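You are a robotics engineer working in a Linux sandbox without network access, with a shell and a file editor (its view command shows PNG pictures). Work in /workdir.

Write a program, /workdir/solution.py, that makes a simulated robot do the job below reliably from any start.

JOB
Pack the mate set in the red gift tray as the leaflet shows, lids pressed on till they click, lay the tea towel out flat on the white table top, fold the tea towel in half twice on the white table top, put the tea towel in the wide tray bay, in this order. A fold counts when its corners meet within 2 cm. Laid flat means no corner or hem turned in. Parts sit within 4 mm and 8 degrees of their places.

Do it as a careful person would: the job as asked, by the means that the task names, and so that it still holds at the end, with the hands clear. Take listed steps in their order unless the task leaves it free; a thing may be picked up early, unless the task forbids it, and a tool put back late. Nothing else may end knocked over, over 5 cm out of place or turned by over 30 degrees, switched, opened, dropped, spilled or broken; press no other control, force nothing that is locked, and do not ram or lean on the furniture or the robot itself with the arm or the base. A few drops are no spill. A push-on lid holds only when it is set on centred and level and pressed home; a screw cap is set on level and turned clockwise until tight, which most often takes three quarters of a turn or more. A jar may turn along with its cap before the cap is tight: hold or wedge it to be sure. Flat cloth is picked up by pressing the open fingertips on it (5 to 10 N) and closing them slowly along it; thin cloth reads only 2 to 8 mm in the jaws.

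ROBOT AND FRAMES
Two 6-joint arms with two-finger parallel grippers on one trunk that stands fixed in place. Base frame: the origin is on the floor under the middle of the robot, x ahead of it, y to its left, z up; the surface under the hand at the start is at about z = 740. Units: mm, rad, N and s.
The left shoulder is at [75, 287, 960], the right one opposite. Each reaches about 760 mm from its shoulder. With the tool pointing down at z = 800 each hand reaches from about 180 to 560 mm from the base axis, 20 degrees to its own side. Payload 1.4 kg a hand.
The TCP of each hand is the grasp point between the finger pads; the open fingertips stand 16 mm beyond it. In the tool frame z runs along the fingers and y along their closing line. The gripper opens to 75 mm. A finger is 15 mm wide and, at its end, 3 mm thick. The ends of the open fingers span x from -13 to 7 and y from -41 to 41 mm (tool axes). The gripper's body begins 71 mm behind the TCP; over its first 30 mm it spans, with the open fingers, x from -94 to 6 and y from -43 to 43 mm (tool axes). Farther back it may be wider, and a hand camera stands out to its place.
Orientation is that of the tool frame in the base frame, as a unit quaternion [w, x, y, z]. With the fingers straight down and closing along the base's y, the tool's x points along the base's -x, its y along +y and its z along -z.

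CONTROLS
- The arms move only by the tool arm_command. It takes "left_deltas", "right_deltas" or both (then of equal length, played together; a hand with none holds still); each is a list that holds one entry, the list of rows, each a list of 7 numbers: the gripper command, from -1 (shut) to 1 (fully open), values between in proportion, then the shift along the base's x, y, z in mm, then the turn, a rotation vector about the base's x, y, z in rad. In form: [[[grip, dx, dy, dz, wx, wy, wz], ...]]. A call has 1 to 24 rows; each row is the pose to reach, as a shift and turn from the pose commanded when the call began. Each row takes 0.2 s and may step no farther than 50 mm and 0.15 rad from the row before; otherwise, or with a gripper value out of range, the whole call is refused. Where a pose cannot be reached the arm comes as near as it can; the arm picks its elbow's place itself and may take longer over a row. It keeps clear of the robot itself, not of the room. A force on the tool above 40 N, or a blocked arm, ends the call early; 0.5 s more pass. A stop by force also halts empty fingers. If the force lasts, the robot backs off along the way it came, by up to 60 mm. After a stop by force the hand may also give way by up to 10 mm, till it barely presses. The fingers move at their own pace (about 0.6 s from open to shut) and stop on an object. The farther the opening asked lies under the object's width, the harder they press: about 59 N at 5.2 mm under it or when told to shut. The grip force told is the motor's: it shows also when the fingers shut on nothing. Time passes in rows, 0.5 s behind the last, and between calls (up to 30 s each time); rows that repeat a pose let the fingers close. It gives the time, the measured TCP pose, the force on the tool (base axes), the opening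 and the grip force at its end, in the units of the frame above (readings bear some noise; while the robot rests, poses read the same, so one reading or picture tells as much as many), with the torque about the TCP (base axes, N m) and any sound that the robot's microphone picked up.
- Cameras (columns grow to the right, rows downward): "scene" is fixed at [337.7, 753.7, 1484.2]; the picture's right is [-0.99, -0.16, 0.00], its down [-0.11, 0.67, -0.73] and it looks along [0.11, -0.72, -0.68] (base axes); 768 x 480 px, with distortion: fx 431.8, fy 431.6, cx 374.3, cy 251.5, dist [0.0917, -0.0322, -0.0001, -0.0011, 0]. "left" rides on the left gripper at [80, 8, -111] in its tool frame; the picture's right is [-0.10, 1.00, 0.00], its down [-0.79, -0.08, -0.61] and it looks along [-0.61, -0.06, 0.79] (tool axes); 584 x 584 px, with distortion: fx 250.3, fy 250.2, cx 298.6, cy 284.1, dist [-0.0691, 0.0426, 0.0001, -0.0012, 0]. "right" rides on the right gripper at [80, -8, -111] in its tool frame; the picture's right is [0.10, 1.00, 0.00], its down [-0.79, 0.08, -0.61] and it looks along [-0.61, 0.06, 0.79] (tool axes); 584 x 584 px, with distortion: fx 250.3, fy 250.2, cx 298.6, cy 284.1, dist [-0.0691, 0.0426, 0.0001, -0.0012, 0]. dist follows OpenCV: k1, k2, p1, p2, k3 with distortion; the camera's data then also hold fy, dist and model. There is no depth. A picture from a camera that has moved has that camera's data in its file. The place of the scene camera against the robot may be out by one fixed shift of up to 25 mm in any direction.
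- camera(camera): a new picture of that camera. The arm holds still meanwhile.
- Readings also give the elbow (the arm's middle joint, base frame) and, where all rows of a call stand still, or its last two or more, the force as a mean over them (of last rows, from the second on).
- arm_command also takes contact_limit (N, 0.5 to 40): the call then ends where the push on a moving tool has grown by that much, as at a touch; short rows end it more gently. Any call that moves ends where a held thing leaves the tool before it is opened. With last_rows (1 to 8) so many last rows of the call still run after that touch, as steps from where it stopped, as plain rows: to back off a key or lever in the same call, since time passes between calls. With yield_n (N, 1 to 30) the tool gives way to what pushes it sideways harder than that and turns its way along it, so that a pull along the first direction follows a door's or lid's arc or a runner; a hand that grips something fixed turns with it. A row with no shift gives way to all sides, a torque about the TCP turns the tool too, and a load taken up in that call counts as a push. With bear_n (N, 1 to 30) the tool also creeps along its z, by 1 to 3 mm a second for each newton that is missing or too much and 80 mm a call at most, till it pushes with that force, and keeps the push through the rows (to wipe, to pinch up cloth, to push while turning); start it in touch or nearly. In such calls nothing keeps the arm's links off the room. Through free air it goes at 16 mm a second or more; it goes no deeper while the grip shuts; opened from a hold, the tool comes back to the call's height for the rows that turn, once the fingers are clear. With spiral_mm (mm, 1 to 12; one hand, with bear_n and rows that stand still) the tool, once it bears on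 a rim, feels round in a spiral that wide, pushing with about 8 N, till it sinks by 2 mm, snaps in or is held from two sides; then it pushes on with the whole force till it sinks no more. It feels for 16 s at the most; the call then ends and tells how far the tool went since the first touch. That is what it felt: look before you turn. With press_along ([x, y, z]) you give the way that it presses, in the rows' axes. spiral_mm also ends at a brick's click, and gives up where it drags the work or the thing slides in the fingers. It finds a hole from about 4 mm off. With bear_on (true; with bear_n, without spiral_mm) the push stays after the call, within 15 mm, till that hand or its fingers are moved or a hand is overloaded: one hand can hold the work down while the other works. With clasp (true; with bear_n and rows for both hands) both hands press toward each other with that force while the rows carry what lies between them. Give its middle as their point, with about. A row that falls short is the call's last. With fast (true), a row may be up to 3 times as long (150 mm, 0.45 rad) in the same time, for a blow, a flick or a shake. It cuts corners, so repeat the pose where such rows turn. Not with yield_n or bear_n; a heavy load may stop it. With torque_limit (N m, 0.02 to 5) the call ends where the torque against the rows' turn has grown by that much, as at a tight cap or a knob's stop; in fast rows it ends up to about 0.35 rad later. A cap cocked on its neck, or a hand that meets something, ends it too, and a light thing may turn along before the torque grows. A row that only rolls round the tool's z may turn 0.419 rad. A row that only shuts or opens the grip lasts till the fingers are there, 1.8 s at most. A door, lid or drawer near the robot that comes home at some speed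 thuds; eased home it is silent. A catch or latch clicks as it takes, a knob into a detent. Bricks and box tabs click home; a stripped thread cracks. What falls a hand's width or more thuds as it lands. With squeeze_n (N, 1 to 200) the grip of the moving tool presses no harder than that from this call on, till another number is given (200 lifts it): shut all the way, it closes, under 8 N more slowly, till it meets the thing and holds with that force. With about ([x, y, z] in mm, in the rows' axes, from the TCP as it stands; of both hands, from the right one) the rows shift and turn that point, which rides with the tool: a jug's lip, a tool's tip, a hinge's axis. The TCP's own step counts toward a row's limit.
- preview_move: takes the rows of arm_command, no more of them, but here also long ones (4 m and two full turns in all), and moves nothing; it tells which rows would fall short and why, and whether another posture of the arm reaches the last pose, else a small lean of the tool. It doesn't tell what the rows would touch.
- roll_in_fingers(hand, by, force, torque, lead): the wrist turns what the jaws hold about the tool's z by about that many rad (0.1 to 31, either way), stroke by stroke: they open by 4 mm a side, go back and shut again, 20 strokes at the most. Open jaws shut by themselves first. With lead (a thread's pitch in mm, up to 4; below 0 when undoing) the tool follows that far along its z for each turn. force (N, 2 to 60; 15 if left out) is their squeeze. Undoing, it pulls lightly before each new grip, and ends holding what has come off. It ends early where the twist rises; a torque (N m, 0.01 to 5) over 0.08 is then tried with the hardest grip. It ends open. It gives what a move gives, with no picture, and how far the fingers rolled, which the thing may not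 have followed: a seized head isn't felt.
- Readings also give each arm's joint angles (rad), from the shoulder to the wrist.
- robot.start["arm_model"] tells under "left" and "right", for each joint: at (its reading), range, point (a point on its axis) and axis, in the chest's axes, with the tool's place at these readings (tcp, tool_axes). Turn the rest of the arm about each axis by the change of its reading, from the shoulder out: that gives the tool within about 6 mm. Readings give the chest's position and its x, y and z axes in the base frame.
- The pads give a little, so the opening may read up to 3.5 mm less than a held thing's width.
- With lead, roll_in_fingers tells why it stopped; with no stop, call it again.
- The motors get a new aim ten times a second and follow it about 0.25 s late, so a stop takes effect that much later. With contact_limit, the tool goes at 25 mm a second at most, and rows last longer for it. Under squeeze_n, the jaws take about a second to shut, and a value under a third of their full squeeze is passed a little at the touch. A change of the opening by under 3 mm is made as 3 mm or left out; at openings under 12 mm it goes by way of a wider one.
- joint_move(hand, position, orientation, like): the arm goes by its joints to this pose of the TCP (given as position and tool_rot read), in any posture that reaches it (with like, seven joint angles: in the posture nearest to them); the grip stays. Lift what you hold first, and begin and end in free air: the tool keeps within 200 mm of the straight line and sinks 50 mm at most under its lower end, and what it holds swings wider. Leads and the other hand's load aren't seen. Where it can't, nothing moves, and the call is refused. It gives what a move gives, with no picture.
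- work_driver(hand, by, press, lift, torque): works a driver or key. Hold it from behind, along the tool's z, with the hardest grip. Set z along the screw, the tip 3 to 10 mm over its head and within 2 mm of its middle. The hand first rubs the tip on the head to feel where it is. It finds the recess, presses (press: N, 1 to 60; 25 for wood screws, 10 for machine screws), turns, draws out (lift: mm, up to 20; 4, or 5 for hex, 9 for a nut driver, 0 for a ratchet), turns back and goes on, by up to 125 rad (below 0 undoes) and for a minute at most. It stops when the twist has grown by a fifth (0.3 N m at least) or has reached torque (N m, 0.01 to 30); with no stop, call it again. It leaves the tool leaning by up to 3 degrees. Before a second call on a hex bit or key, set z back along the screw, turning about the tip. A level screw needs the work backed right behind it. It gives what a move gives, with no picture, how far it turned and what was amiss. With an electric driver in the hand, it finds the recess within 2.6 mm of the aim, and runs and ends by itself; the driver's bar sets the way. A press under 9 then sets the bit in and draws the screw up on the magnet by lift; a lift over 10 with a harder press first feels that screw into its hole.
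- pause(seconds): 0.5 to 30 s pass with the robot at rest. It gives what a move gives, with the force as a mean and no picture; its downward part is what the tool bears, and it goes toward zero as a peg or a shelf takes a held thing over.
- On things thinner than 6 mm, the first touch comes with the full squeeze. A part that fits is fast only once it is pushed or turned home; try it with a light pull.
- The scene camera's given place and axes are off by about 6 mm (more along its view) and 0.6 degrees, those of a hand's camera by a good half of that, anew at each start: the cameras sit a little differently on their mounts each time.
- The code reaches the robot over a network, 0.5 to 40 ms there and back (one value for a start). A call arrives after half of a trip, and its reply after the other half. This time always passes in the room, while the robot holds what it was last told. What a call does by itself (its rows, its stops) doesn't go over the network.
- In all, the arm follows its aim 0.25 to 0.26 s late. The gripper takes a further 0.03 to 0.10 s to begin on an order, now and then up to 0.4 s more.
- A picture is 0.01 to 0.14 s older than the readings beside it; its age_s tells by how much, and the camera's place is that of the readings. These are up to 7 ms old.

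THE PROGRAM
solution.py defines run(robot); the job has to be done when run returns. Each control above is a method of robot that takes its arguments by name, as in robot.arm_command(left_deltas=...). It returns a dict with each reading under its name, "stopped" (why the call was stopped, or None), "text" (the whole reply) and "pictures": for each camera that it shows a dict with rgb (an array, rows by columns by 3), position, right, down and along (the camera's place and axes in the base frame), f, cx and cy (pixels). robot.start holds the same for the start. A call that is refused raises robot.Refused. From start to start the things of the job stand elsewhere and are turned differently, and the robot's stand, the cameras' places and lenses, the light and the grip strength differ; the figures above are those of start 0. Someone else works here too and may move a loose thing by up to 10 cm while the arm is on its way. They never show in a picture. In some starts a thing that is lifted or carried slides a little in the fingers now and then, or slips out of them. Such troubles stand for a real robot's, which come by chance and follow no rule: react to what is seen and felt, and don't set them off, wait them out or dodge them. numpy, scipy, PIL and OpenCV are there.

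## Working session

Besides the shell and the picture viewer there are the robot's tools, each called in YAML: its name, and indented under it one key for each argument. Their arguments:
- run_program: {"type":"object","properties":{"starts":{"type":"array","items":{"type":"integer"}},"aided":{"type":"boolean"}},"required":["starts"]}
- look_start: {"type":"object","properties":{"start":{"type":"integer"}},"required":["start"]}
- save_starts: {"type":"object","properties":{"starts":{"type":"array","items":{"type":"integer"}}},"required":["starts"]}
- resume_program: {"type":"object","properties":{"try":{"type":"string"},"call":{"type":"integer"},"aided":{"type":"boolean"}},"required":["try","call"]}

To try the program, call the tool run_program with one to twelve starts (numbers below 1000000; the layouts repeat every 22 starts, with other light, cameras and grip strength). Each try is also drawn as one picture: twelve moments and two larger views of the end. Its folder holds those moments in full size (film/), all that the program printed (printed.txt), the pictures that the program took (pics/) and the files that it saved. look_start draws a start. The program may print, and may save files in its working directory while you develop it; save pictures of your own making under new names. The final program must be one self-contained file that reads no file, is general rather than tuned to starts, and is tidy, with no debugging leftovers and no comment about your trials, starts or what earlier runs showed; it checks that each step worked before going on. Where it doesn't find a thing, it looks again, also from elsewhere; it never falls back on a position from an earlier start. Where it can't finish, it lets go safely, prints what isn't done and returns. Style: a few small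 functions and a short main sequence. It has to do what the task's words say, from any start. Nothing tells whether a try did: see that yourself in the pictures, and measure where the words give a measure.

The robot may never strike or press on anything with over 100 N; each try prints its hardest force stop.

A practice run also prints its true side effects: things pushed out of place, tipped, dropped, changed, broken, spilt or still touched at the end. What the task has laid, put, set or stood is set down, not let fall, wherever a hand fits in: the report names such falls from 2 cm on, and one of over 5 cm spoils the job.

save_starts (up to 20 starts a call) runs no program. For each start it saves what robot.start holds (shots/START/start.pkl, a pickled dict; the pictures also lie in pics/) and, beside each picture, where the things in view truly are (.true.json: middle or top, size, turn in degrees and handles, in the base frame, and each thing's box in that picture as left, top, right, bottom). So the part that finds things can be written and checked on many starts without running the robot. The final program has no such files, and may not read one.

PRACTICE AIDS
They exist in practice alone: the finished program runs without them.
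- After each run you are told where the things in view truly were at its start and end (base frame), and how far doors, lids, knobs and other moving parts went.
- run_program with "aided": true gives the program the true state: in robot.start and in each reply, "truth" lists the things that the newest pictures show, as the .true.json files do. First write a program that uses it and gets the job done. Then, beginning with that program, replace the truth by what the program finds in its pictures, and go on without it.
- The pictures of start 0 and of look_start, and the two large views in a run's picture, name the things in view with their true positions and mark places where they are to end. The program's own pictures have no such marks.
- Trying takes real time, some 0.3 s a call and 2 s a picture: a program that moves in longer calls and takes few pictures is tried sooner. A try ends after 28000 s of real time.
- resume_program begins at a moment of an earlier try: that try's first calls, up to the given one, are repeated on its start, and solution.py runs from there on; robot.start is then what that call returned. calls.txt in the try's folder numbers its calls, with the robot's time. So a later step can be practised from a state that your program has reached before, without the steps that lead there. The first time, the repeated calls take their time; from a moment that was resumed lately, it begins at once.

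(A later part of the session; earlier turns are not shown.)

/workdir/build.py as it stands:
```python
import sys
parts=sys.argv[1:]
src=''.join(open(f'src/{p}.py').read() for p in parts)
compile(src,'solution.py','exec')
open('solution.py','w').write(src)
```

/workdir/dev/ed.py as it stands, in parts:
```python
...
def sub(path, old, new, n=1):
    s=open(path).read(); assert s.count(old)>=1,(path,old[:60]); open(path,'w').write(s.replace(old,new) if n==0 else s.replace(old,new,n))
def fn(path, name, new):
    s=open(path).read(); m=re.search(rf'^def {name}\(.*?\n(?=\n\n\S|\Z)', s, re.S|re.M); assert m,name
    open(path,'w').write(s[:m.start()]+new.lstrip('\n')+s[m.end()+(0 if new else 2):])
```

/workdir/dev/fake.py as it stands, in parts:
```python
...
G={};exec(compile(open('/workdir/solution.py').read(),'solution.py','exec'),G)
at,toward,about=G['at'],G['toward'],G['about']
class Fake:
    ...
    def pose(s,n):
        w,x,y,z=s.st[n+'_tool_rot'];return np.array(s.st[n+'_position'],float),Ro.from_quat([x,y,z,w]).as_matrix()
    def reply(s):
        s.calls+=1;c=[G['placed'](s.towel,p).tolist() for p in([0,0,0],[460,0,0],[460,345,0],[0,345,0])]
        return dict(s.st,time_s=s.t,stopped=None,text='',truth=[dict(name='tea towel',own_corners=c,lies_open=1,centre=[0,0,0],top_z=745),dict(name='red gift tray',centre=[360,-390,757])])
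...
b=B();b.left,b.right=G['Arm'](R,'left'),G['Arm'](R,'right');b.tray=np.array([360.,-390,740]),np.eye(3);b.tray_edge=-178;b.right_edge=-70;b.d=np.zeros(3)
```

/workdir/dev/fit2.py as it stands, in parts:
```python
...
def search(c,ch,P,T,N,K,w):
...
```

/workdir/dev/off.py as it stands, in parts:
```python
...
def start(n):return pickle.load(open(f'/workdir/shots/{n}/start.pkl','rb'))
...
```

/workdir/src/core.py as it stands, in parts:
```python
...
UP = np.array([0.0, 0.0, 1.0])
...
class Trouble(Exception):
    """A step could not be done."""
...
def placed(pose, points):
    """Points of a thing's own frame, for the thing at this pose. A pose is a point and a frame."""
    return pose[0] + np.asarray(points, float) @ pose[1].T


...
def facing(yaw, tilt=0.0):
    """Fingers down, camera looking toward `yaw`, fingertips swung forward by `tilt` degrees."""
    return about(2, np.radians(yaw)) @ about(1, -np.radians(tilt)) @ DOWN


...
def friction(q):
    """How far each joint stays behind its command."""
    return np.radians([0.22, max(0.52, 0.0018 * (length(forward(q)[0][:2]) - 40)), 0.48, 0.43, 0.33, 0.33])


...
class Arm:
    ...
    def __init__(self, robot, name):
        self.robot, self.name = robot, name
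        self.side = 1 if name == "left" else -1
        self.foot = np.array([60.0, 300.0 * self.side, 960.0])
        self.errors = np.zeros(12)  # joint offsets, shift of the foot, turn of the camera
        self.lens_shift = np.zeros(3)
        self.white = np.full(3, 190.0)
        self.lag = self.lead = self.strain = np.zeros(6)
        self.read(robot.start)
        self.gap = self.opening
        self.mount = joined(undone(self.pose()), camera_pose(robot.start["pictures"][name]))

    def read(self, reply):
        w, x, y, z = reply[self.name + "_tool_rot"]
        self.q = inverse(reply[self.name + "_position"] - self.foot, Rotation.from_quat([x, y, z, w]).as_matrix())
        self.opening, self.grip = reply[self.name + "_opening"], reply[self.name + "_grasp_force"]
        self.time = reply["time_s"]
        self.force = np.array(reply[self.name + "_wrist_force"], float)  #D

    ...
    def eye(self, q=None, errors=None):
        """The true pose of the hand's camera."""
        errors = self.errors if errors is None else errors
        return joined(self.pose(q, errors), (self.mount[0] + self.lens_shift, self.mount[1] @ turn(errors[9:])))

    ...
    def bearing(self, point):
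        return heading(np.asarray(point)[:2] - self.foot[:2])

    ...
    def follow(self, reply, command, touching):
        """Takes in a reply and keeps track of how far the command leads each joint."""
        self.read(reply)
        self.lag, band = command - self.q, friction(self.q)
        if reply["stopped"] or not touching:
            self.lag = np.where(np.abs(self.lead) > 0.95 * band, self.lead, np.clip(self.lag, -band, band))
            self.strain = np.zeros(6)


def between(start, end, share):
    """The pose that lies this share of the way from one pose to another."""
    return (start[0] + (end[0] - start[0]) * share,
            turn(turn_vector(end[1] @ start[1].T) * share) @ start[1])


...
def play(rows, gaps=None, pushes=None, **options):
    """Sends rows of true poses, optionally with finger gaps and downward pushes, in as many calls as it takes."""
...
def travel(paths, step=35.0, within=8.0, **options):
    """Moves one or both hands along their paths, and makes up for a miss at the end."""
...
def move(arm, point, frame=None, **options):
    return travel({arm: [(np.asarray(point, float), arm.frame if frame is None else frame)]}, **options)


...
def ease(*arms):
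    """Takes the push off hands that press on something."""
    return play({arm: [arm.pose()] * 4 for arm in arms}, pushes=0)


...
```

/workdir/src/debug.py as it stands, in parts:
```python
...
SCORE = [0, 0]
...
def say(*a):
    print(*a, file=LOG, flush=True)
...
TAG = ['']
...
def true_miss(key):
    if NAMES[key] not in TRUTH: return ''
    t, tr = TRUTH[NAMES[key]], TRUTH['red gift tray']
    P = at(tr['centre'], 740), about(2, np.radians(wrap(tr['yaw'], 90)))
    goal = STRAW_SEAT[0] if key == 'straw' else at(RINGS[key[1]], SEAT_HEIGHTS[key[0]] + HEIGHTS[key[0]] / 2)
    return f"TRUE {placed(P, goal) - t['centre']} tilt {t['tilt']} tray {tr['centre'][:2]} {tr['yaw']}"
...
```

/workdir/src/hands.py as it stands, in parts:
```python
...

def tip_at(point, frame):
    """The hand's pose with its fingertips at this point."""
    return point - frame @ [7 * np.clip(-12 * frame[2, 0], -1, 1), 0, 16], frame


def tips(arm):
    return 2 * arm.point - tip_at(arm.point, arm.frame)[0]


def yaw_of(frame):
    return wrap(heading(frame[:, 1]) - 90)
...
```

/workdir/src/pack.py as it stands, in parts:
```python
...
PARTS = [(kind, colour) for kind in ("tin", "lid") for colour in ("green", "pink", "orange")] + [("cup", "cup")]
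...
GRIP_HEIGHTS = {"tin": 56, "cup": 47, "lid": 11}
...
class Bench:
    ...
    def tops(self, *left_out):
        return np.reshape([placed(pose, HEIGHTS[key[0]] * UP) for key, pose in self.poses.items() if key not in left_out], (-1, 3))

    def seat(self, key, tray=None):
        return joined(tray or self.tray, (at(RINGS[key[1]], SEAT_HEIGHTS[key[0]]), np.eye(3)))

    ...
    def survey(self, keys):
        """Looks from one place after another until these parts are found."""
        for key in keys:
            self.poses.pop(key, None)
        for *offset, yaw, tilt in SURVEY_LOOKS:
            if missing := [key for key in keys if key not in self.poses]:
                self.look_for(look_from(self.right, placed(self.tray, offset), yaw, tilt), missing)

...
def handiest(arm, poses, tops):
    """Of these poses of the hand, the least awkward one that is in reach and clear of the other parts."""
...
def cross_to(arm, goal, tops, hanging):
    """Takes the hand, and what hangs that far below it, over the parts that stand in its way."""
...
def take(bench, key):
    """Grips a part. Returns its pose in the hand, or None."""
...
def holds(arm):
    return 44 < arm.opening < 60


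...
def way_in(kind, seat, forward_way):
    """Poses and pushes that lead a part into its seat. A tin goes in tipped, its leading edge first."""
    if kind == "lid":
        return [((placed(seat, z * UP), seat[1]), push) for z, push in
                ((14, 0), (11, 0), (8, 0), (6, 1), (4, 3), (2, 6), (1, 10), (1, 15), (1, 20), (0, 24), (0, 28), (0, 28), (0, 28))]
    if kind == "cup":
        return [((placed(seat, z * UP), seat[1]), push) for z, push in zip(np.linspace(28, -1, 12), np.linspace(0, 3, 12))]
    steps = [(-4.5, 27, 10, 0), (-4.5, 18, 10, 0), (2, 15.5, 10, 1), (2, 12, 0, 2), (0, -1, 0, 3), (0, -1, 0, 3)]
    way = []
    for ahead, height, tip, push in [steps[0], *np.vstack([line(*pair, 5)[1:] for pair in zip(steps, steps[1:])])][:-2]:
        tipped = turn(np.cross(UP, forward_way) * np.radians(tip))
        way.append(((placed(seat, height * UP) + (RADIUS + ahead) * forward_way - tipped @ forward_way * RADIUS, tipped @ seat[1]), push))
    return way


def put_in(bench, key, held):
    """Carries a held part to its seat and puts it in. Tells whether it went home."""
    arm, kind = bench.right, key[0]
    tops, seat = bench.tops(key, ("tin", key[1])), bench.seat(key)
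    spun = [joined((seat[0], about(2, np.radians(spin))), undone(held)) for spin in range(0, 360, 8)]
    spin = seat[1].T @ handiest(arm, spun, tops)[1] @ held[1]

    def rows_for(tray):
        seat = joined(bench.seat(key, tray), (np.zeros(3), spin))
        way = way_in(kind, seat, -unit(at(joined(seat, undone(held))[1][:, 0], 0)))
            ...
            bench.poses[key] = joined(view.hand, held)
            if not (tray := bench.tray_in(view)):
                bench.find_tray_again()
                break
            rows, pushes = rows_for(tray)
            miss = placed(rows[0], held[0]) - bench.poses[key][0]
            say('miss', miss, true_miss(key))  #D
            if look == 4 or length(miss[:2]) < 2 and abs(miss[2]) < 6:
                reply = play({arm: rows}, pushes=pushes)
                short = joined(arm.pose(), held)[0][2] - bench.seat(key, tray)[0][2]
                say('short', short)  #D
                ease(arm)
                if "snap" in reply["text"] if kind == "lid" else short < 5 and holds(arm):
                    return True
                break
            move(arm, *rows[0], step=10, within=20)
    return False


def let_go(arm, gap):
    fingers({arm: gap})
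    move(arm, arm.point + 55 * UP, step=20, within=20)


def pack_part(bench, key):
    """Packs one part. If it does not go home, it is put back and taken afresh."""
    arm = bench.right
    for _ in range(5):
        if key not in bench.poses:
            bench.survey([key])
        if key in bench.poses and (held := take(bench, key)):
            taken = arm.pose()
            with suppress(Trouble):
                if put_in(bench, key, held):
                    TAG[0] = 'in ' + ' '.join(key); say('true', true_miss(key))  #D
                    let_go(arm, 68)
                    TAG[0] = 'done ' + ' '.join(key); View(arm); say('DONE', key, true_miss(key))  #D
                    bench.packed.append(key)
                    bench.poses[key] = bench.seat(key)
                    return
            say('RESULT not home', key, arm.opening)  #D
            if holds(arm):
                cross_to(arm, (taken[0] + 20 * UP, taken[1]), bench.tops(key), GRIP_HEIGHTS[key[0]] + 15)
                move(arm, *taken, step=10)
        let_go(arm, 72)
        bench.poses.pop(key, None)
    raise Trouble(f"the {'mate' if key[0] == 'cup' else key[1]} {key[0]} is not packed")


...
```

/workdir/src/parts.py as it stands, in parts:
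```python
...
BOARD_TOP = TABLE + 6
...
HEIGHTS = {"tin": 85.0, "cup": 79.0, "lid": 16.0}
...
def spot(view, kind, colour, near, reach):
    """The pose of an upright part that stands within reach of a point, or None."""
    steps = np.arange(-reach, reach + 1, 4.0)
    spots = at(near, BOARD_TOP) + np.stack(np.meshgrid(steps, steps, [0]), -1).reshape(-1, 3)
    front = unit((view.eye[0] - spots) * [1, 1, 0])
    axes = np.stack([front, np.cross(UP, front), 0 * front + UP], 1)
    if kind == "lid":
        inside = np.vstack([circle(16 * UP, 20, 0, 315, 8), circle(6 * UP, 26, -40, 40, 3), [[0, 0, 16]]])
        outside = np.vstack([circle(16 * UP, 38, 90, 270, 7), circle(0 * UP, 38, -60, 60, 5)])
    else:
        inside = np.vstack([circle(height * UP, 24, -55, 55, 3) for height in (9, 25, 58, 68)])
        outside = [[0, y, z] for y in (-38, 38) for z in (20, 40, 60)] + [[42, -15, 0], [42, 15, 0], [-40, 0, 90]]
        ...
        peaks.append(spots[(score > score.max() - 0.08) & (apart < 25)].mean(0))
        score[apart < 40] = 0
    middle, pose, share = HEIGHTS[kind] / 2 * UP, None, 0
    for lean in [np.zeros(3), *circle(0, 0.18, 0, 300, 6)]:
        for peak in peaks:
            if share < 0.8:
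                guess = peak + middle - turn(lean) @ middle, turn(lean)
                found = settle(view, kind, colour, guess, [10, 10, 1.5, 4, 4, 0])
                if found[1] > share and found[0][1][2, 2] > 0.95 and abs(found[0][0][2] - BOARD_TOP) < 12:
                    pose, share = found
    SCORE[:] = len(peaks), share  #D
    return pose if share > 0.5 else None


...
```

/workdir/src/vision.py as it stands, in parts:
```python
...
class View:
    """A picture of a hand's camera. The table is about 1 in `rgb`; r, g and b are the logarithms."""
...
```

```bash
cd /workdir/dev && cat ed.py && cat > e60.py <<'EOF'
from ed import *
sub('core', '''        self.lag = self.lead = self.strain = np.zeros(6)
''', '''        self.lag = self.lead = self.strain = np.zeros(6)
        self.clicks = 0
''')
sub('core', '''        self.lag, band = command - self.q, friction(self.q)
        if reply["stopped"] or not touching:
''', '''        self.clicks += "snap" in reply["text"]
        self.lag, band = command - self.q, friction(self.q)
        if reply["stopped"] or f"{self.name} hand out of reach" in reply["text"] or not touching:
''')
sub('core', '''def between(start, end, share):''', '''def tip_at(point, frame):
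    """The hand's pose with its fingertips at this point."""
    return point - frame @ [7 * np.clip(-12 * frame[2, 0], -1, 1), 0, 16], frame


def tips(arm):
    return 2 * arm.point - tip_at(arm.point, arm.frame)[0]


def between(start, end, share):''')
sub('hands', '''def tip_at(point, frame):
    """The hand's pose with its fingertips at this point."""
    return point - frame @ [7 * np.clip(-12 * frame[2, 0], -1, 1), 0, 16], frame


def tips(arm):
    return 2 * arm.point - tip_at(arm.point, arm.frame)[0]


''', '')
sub('parts', '''    """The pose of an upright part that stands within reach of a point, or None."""
    steps = np.arange(-reach, reach + 1, 4.0)
    spots = at(near, BOARD_TOP) + ''', '''    """The pose of an upright part that stands within reach of a point, on the board or as high as that point; or None."""
    steps, floor = np.arange(-reach, reach + 1, 4.0), near[2] if near[2] > BOARD_TOP + 40 else BOARD_TOP
    spots = at(near, floor) + ''')
sub('parts', 'abs(found[0][0][2] - BOARD_TOP) < 12', 'abs(found[0][0][2] - floor) < 12')
sub('pack', '''        return [((placed(seat, z * UP), seat[1]), push) for z, push in
                ((14, 0), (11, 0), (8, 0), (6, 1), (4, 3), (2, 6), (1, 10), (1, 15), (1, 20), (0, 24), (0, 28), (0, 28), (0, 28))]
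''', '''        return [((placed(seat, z * UP), seat[1]), push) for z, push in zip((14, 11, 8, 6, 4, 2, 1, 1, 1), (0, 0, 0, 1, 2, 4, 6, 7, 7))]
''')
sub('pack', '''                if "snap" in reply["text"] if kind == "lid" else short < 5 and holds(arm):
''', '''                if kind == "lid" or short < 5 and holds(arm):
''')
sub('pack', '''                reply = play({arm: rows}, pushes=pushes)
                short''', '''                play({arm: rows}, pushes=pushes)
                short''')
sub('pack', '''"""Carries a held part to its seat and puts it in. Tells whether it went home."""''', '''"""Carries a held part to its seat and puts it in, or a lid on. Tells whether it got there."""''')
fn('pack', 'pack_part', '''def press_lid(bench, key):
    """Presses with both fingertips on a lid that lies on its tin."""
    arm, top = bench.right, placed(bench.seat(key), HEIGHTS["lid"] * UP)
    frames = [facing(arm.bearing(top) + yaw, tilt) for yaw in range(-60, 61, 10) for tilt in range(-12, 31, 3)]
    point, frame = handiest(arm, [tip_at(top, frame) for frame in frames], bench.tops(key, ("tin", key[1])))
    arm.gap = 28
    travel({arm: [(point + z * UP, frame) for z in (40, 20)]}, 20, 4)
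    play({arm: [(point + z * UP, frame) for z in (14, 9, 5, 3, *[0] * 8)]}, pushes=[0, 0, 0, 2, 6, 11, 16, 21, 25, 28, 28, 28])
    TAG[0] = 'pressed ' + ' '.join(key)  #D
    ease(arm)
    move(arm, arm.point + 45 * UP, step=20, within=20)


def pack_part(bench, key):
    """Packs one part. If it does not go home, it is taken afresh."""
    arm, clicks = bench.right, bench.right.clicks
    for _ in range(5):
        if key not in bench.poses:
            bench.survey([key])
        if key in bench.poses and (held := take(bench, key)):
            taken = arm.pose()
            with suppress(Trouble):
                if put_in(bench, key, held):
                    TAG[0] = 'in ' + ' '.join(key); say('true', true_miss(key))  #D
                    let_go(arm, 68)
                    bench.poses[key] = bench.seat(key)
                    TAG[0] = 'set ' + ' '.join(key); view = View(arm); say('SET', key, true_miss(key), key[0] == 'lid' and (p := spot(view, *key, bench.poses[key][0], 130)) and p[0] - bench.poses[key][0], SCORE)  #D
                    for _ in range(2):
                        if key[0] == "lid" and arm.clicks == clicks:
                            press_lid(bench, key)
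                    if key[0] == "lid" and arm.clicks == clicks:
                        say('RESULT no click', key)  #D
                        continue
                    TAG[0] = 'done ' + ' '.join(key); View(arm); say('DONE', key, true_miss(key))  #D
                    return bench.packed.append(key)
            say('RESULT not home', key, arm.opening)  #D
            if holds(arm):
                cross_to(arm, (taken[0] + 20 * UP, taken[1]), bench.tops(key), GRIP_HEIGHTS[key[0]] + 15)
                move(arm, *taken, step=10)
        let_go(arm, 72)
        bench.poses.pop(key, None)
    raise Trouble(f"the {'mate' if key[0] == 'cup' else key[1]} {key[0]} is not packed")
''')
EOF
python3 e60.py; cd ..; cat > src/x31.py <<'EOF'
def pack_set(bench):
    bench.survey(PARTS)
    for key in PARTS[:6]:
        pack_part(bench, key)
def pack_towel(b):
    pass
EOF
python3 build.py core vision tray parts pack main debug x31; cat dev/dry8.py; cat dev/fake.py
```

```text
import re,os
os.chdir('/workdir/src')
def sub(path, old, new, n=1):
    s=open(path).read(); assert s.count(old)>=1,(path,old[:60]); open(path,'w').write(s.replace(old,new) if n==0 else s.replace(old,new,n))
def fn(path, name, new):
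    s=open(path).read(); m=re.search(rf'^def {name}\(.*?\n(?=\n\n\S|\Z)', s, re.S|re.M); assert m,name
    open(path,'w').write(s[:m.start()]+new.lstrip('\n')+s[m.end()+(0 if new else 2):])
from fake import *
G['BENCH'].append(b)
for te,side,tx in ((-178,'hems',360),(-78,'crease',310)):
    b.tray_edge=te;b.right_edge=max(te+50,-70);b.tray=np.array([tx,te-212,740.]),np.eye(3)
    G['V'].update(lays=2,cheat=True,side=side,aside=18);G['TAG'][0]='T'
    R.towel=(at([208,b.right_edge+10],742),about(2,np.pi/2)@about(0,np.pi));R.size=(460,345)
    four=G['spread'](b,False);print([f[0] for f in four],R.t)
    c,t,g=G['overview'](b)
    y=G['take_diagonal'](b,[],g);print(y.values(),R.t);print(G['lay_out'](b,{b.left:0,b.right:0},'near'),G['take_free_corner'](b),R.t);G['release']([b.left,b.right])
    old=G['stretch']
    def stretch(*a):
        r=old(*a);y=r[b.right];R.towel=(at([430,y-29],742),about(2,np.pi/2));R.size=(460,172)
        return {b.right:y,b.left:y+402}
    G['stretch']=stretch;G['table_edge']=lambda *a:te+705
    t=G['first_fold'](b,four);print([f[0] for f in t],R.t);G['stretch']=old
    o=G['shove']
    def shove(*a,**k):
        m=o(*a,**k);R.towel=G['joined'](m,R.towel);return m
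    G['shove']=shove
    c=G['second_fold'](b,t);print(c[0],R.t);R.size=(230,172)
    h=G['take_packet'](b,c);print(h[0]);e=G['lay_on_rim'](b,h);print(e[0],R.t)
    R.towel=G['joined'](e,(np.array([0,-86,0.]),np.eye(3)))
    G['draw_into_bay'](b,e);G['shove']=o
"""a crude stand-in robot for dry runs of the towel code"""
import sys,pickle,numpy as np,cv2,os
from scipy.spatial.transform import Rotation as Ro
os.chdir('/tmp')
G={};exec(compile(open('/workdir/solution.py').read(),'solution.py','exec'),G)
at,toward,about=G['at'],G['toward'],G['about']
class Fake:
    class Refused(Exception):pass
    def __init__(s):
        s.start=pickle.load(open('/workdir/shots/0/start.pkl','rb'));s.st={k:v for k,v in s.start.items()};s.t=0;s.calls=0
        s.mount={n:G['joined'](G['undone'](s.pose(n)),G['camera_pose'](s.start['pictures'][n])) for n in('left','right')}
        s.towel=(at([208,-70],742),about(2,np.pi/2)@about(0,np.pi));s.size=(460,345);s.rays={}
    def pose(s,n):
        w,x,y,z=s.st[n+'_tool_rot'];return np.array(s.st[n+'_position'],float),Ro.from_quat([x,y,z,w]).as_matrix()
    def reply(s):
        s.calls+=1;c=[G['placed'](s.towel,p).tolist() for p in([0,0,0],[460,0,0],[460,345,0],[0,345,0])]
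        return dict(s.st,time_s=s.t,stopped=None,text='',truth=[dict(name='tea towel',own_corners=c,lies_open=1,centre=[0,0,0],top_z=745),dict(name='red gift tray',centre=[360,-390,757])])
    def arm_command(s,**k):
        for n in('left','right'):
            if n+'_deltas' in k:
                rows=np.array(k[n+'_deltas'][0]);assert 1<=len(rows)<=24 and np.isfinite(rows).all()
                p,f=s.pose(n);r=rows[-1];x,y,z,w=Ro.from_matrix(G['turn'](r[4:])@f).as_quat()
                s.st[n+'_position']=p+r[1:4];s.st[n+'_tool_rot']=[w,x,y,z];s.st[n+'_opening']=max(2,(r[0]+1)*37.5);s.st[n+'_grasp_force']=50*(r[0]<-.9)
        s.t+=.5+.2*len(rows);return s.reply()
    def camera(s,camera):
        P=dict(s.start['pictures'][camera])
        if camera!='scene':
            p,f=G['joined'](s.pose(camera),s.mount[camera]);P.update(position=p,right=f[:,0],down=f[:,1],along=f[:,2])
            if camera not in s.rays:
                uv=np.stack(np.meshgrid(np.arange(584.),np.arange(584.)),-1).reshape(-1,1,2)
                s.rays[camera]=np.c_[cv2.undistortPoints(uv,np.array([[P['f'],0,P['cx']],[0,P['fy'],P['cy']],[0,0,1]]),np.array(P['dist'],float))[:,0],np.ones(len(uv))]
            d=s.rays[camera]@f.T;g=p+d*(742-p[2])/np.minimum(d[:,2:],-.01);x,y,_=G['placed'](G['undone'](s.towel),g).T
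            on=(x>0)&(x<s.size[0])&(y>0)&(y<s.size[1]);e=np.minimum(x,460-x)
            gr=((e>18.6)&(e<34.6))|((e>46)&(e<53))|((e>80)&((((x-101.5+32.125)%64.25-32.125)/8.2)**2+(((y-48+41.5)%83-41.5)/15.8)**2<1))
            im=np.full((len(g),3),185,np.uint8);im[on]=200;im[on&gr]=(50,120,70);P['rgb']=im.reshape(584,584,3)
        return dict(s.reply(),pictures={camera:P})
R=Fake();G['ROBOT'].append(R) if 'ROBOT' in G else 0
class B:pass
b=B();b.left,b.right=G['Arm'](R,'left'),G['Arm'](R,'right');b.tray=np.array([360.,-390,740]),np.eye(3);b.tray_edge=-178;b.right_edge=-70;b.d=np.zeros(3)Traceback (most recent call last):
  File "/workdir/dev/e60.py", line 2, in <module>
    sub('core', '''        self.lag = self.lead = self.strain = np.zeros(6)
    ~~~^^^^^^^^^^^^^^^^^^^^^^^^^^^^^^^^^^^^^^^^^^^^^^^^^^^^^^^^^^^^^^^^^^^^
    ''', '''        self.lag = self.lead = self.strain = np.zeros(6)
    ^^^^^^^^^^^^^^^^^^^^^^^^^^^^^^^^^^^^^^^^^^^^^^^^^^^^^^^^^^^^^^^^
            self.clicks = 0
            ^^^^^^^^^^^^^^^
    ''')
    ^^^^
  File "/workdir/dev/ed.py", line 4, in sub
    s=open(path).read(); assert s.count(old)>=1,(path,old[:60]); open(path,'w').write(s.replace(old,new) if n==0 else s.replace(old,new,n))
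      ~~~~^^^^^^
FileNotFoundError: [Errno 2] No such file or directory: 'core'
```

```bash
cd /workdir/dev && cat > ed.py <<'EOF'
import re,os
os.chdir('/workdir/src')
def P(p): return p if p.endswith('.py') else p+'.py'
def sub(path, old, new, n=1):
    path=P(path);s=open(path).read(); assert s.count(old)>=1,(path,old[:60]); open(path,'w').write(s.replace(old,new) if n==0 else s.replace(old,new,n))
def fn(path, name, new):
    path=P(path);s=open(path).read(); m=re.search(rf'^def {name}\(.*?\n(?=\n\n\S|\Z)', s, re.S|re.M); assert m,name
    open(path,'w').write(s[:m.start()]+new.lstrip('\n')+s[m.end()+(0 if new else 2):])
EOF
python3 e60.py; cd ..; python3 build.py core vision tray parts pack main debug x31; cat > dev/dry9.py <<'EOF'
from fake import *
B=G['Bench'](b.left,b.right,b.tray)
for tr in ([310,-390],[360,-390],[310,-290],[360,-290],[310,-340]):
  B.tray=np.array([*tr,740.]),np.eye(3);B.packed=[k for k in G['PARTS'][:3]];B.poses={k:B.seat(k) for k in B.packed}
  for k in G['PARTS'][3:6]:
    B.poses[k]=B.seat(k);G['press_lid'](B,k);B.packed.append(k);a=B.right;print(tr,k,a.point,np.degrees(a.q),np.degrees(np.arccos(-a.frame[2,2])).round(),G['off_base']((a.point-45*G['UP'],a.frame)).round())
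EOF
cd dev; python3 dry9.py
```

```text
[310, -390] ('lid', 'green') [ 394.9 -460.8  818.8] [-26.1  45.   80.7  60.4   0.7   0.6] 6.0 137.0
[310, -390] ('lid', 'pink') [ 391.5 -548.8  802.7] [-37.   58.3  60.   69.    0.2   0.7] 7.0 147.0
[310, -390] ('lid', 'orange') [ 306.8 -465.8  843. ] [-34.   25.8 106.   52.2   0.2   0. ] 4.0 49.0
[360, -390] ('lid', 'green') [ 442.8 -462.3  802.2] [-23.1  58.8  59.2  69.4   0.3  -0. ] 7.0 187.0
[360, -390] ('lid', 'pink') [ 419.7 -531.7  802.5] [-32.5  61.   54.7  70.6  -0.6  -0.6] 6.0 168.0
[360, -390] ('lid', 'orange') [ 355.4 -463.4  830.6] [-29.   35.9  93.2  56.   -0.1   0.7] 5.0 98.0
[310, -290] ('lid', 'green') [ 392.7 -368.6  829.8] [-11.3  36.5  92.5  56.2  -0.6   0. ] 5.0 132.0
[310, -290] ('lid', 'pink') [ 391.1 -453.2  821.2] [-24.8  43.2  83.2  59.5  -0.3   0.7] 6.0 134.0
[310, -290] ('lid', 'orange') [ 307.1 -370.7  853. ] [-15.8  16.  117.   49.9  -0.5   0.7] 3.0 43.0
[360, -290] ('lid', 'green') [ 441.  -366.9  813.2] [-9.9 49.4 74.  63.1 -0.2 -0. ] 7.0 183.0
[360, -290] ('lid', 'pink') [ 439.7 -453.8  804.6] [-22.   56.7  62.7  67.9  -0.3   0.7] 7.0 184.0
[360, -290] ('lid', 'orange') [ 354.5 -370.5  841.5] [-13.3  27.1 104.3  52.6  -0.5   0.7] 4.0 91.0
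[310, -340] ('lid', 'green') [ 391.3 -421.   825.5] [-19.9  39.9  87.9  57.8  -0.3   0.1] 6.0 132.0
[310, -340] ('lid', 'pink') [ 390.7 -501.4  813.1] [-31.3  49.6  73.8  63.2  -0.3   0.7] 7.0 137.0
[310, -340] ('lid', 'orange') [ 306.9 -418.3  849.1] [-25.6  20.1 112.5  50.7  -0.2   0.7] 3.0 45.0
```

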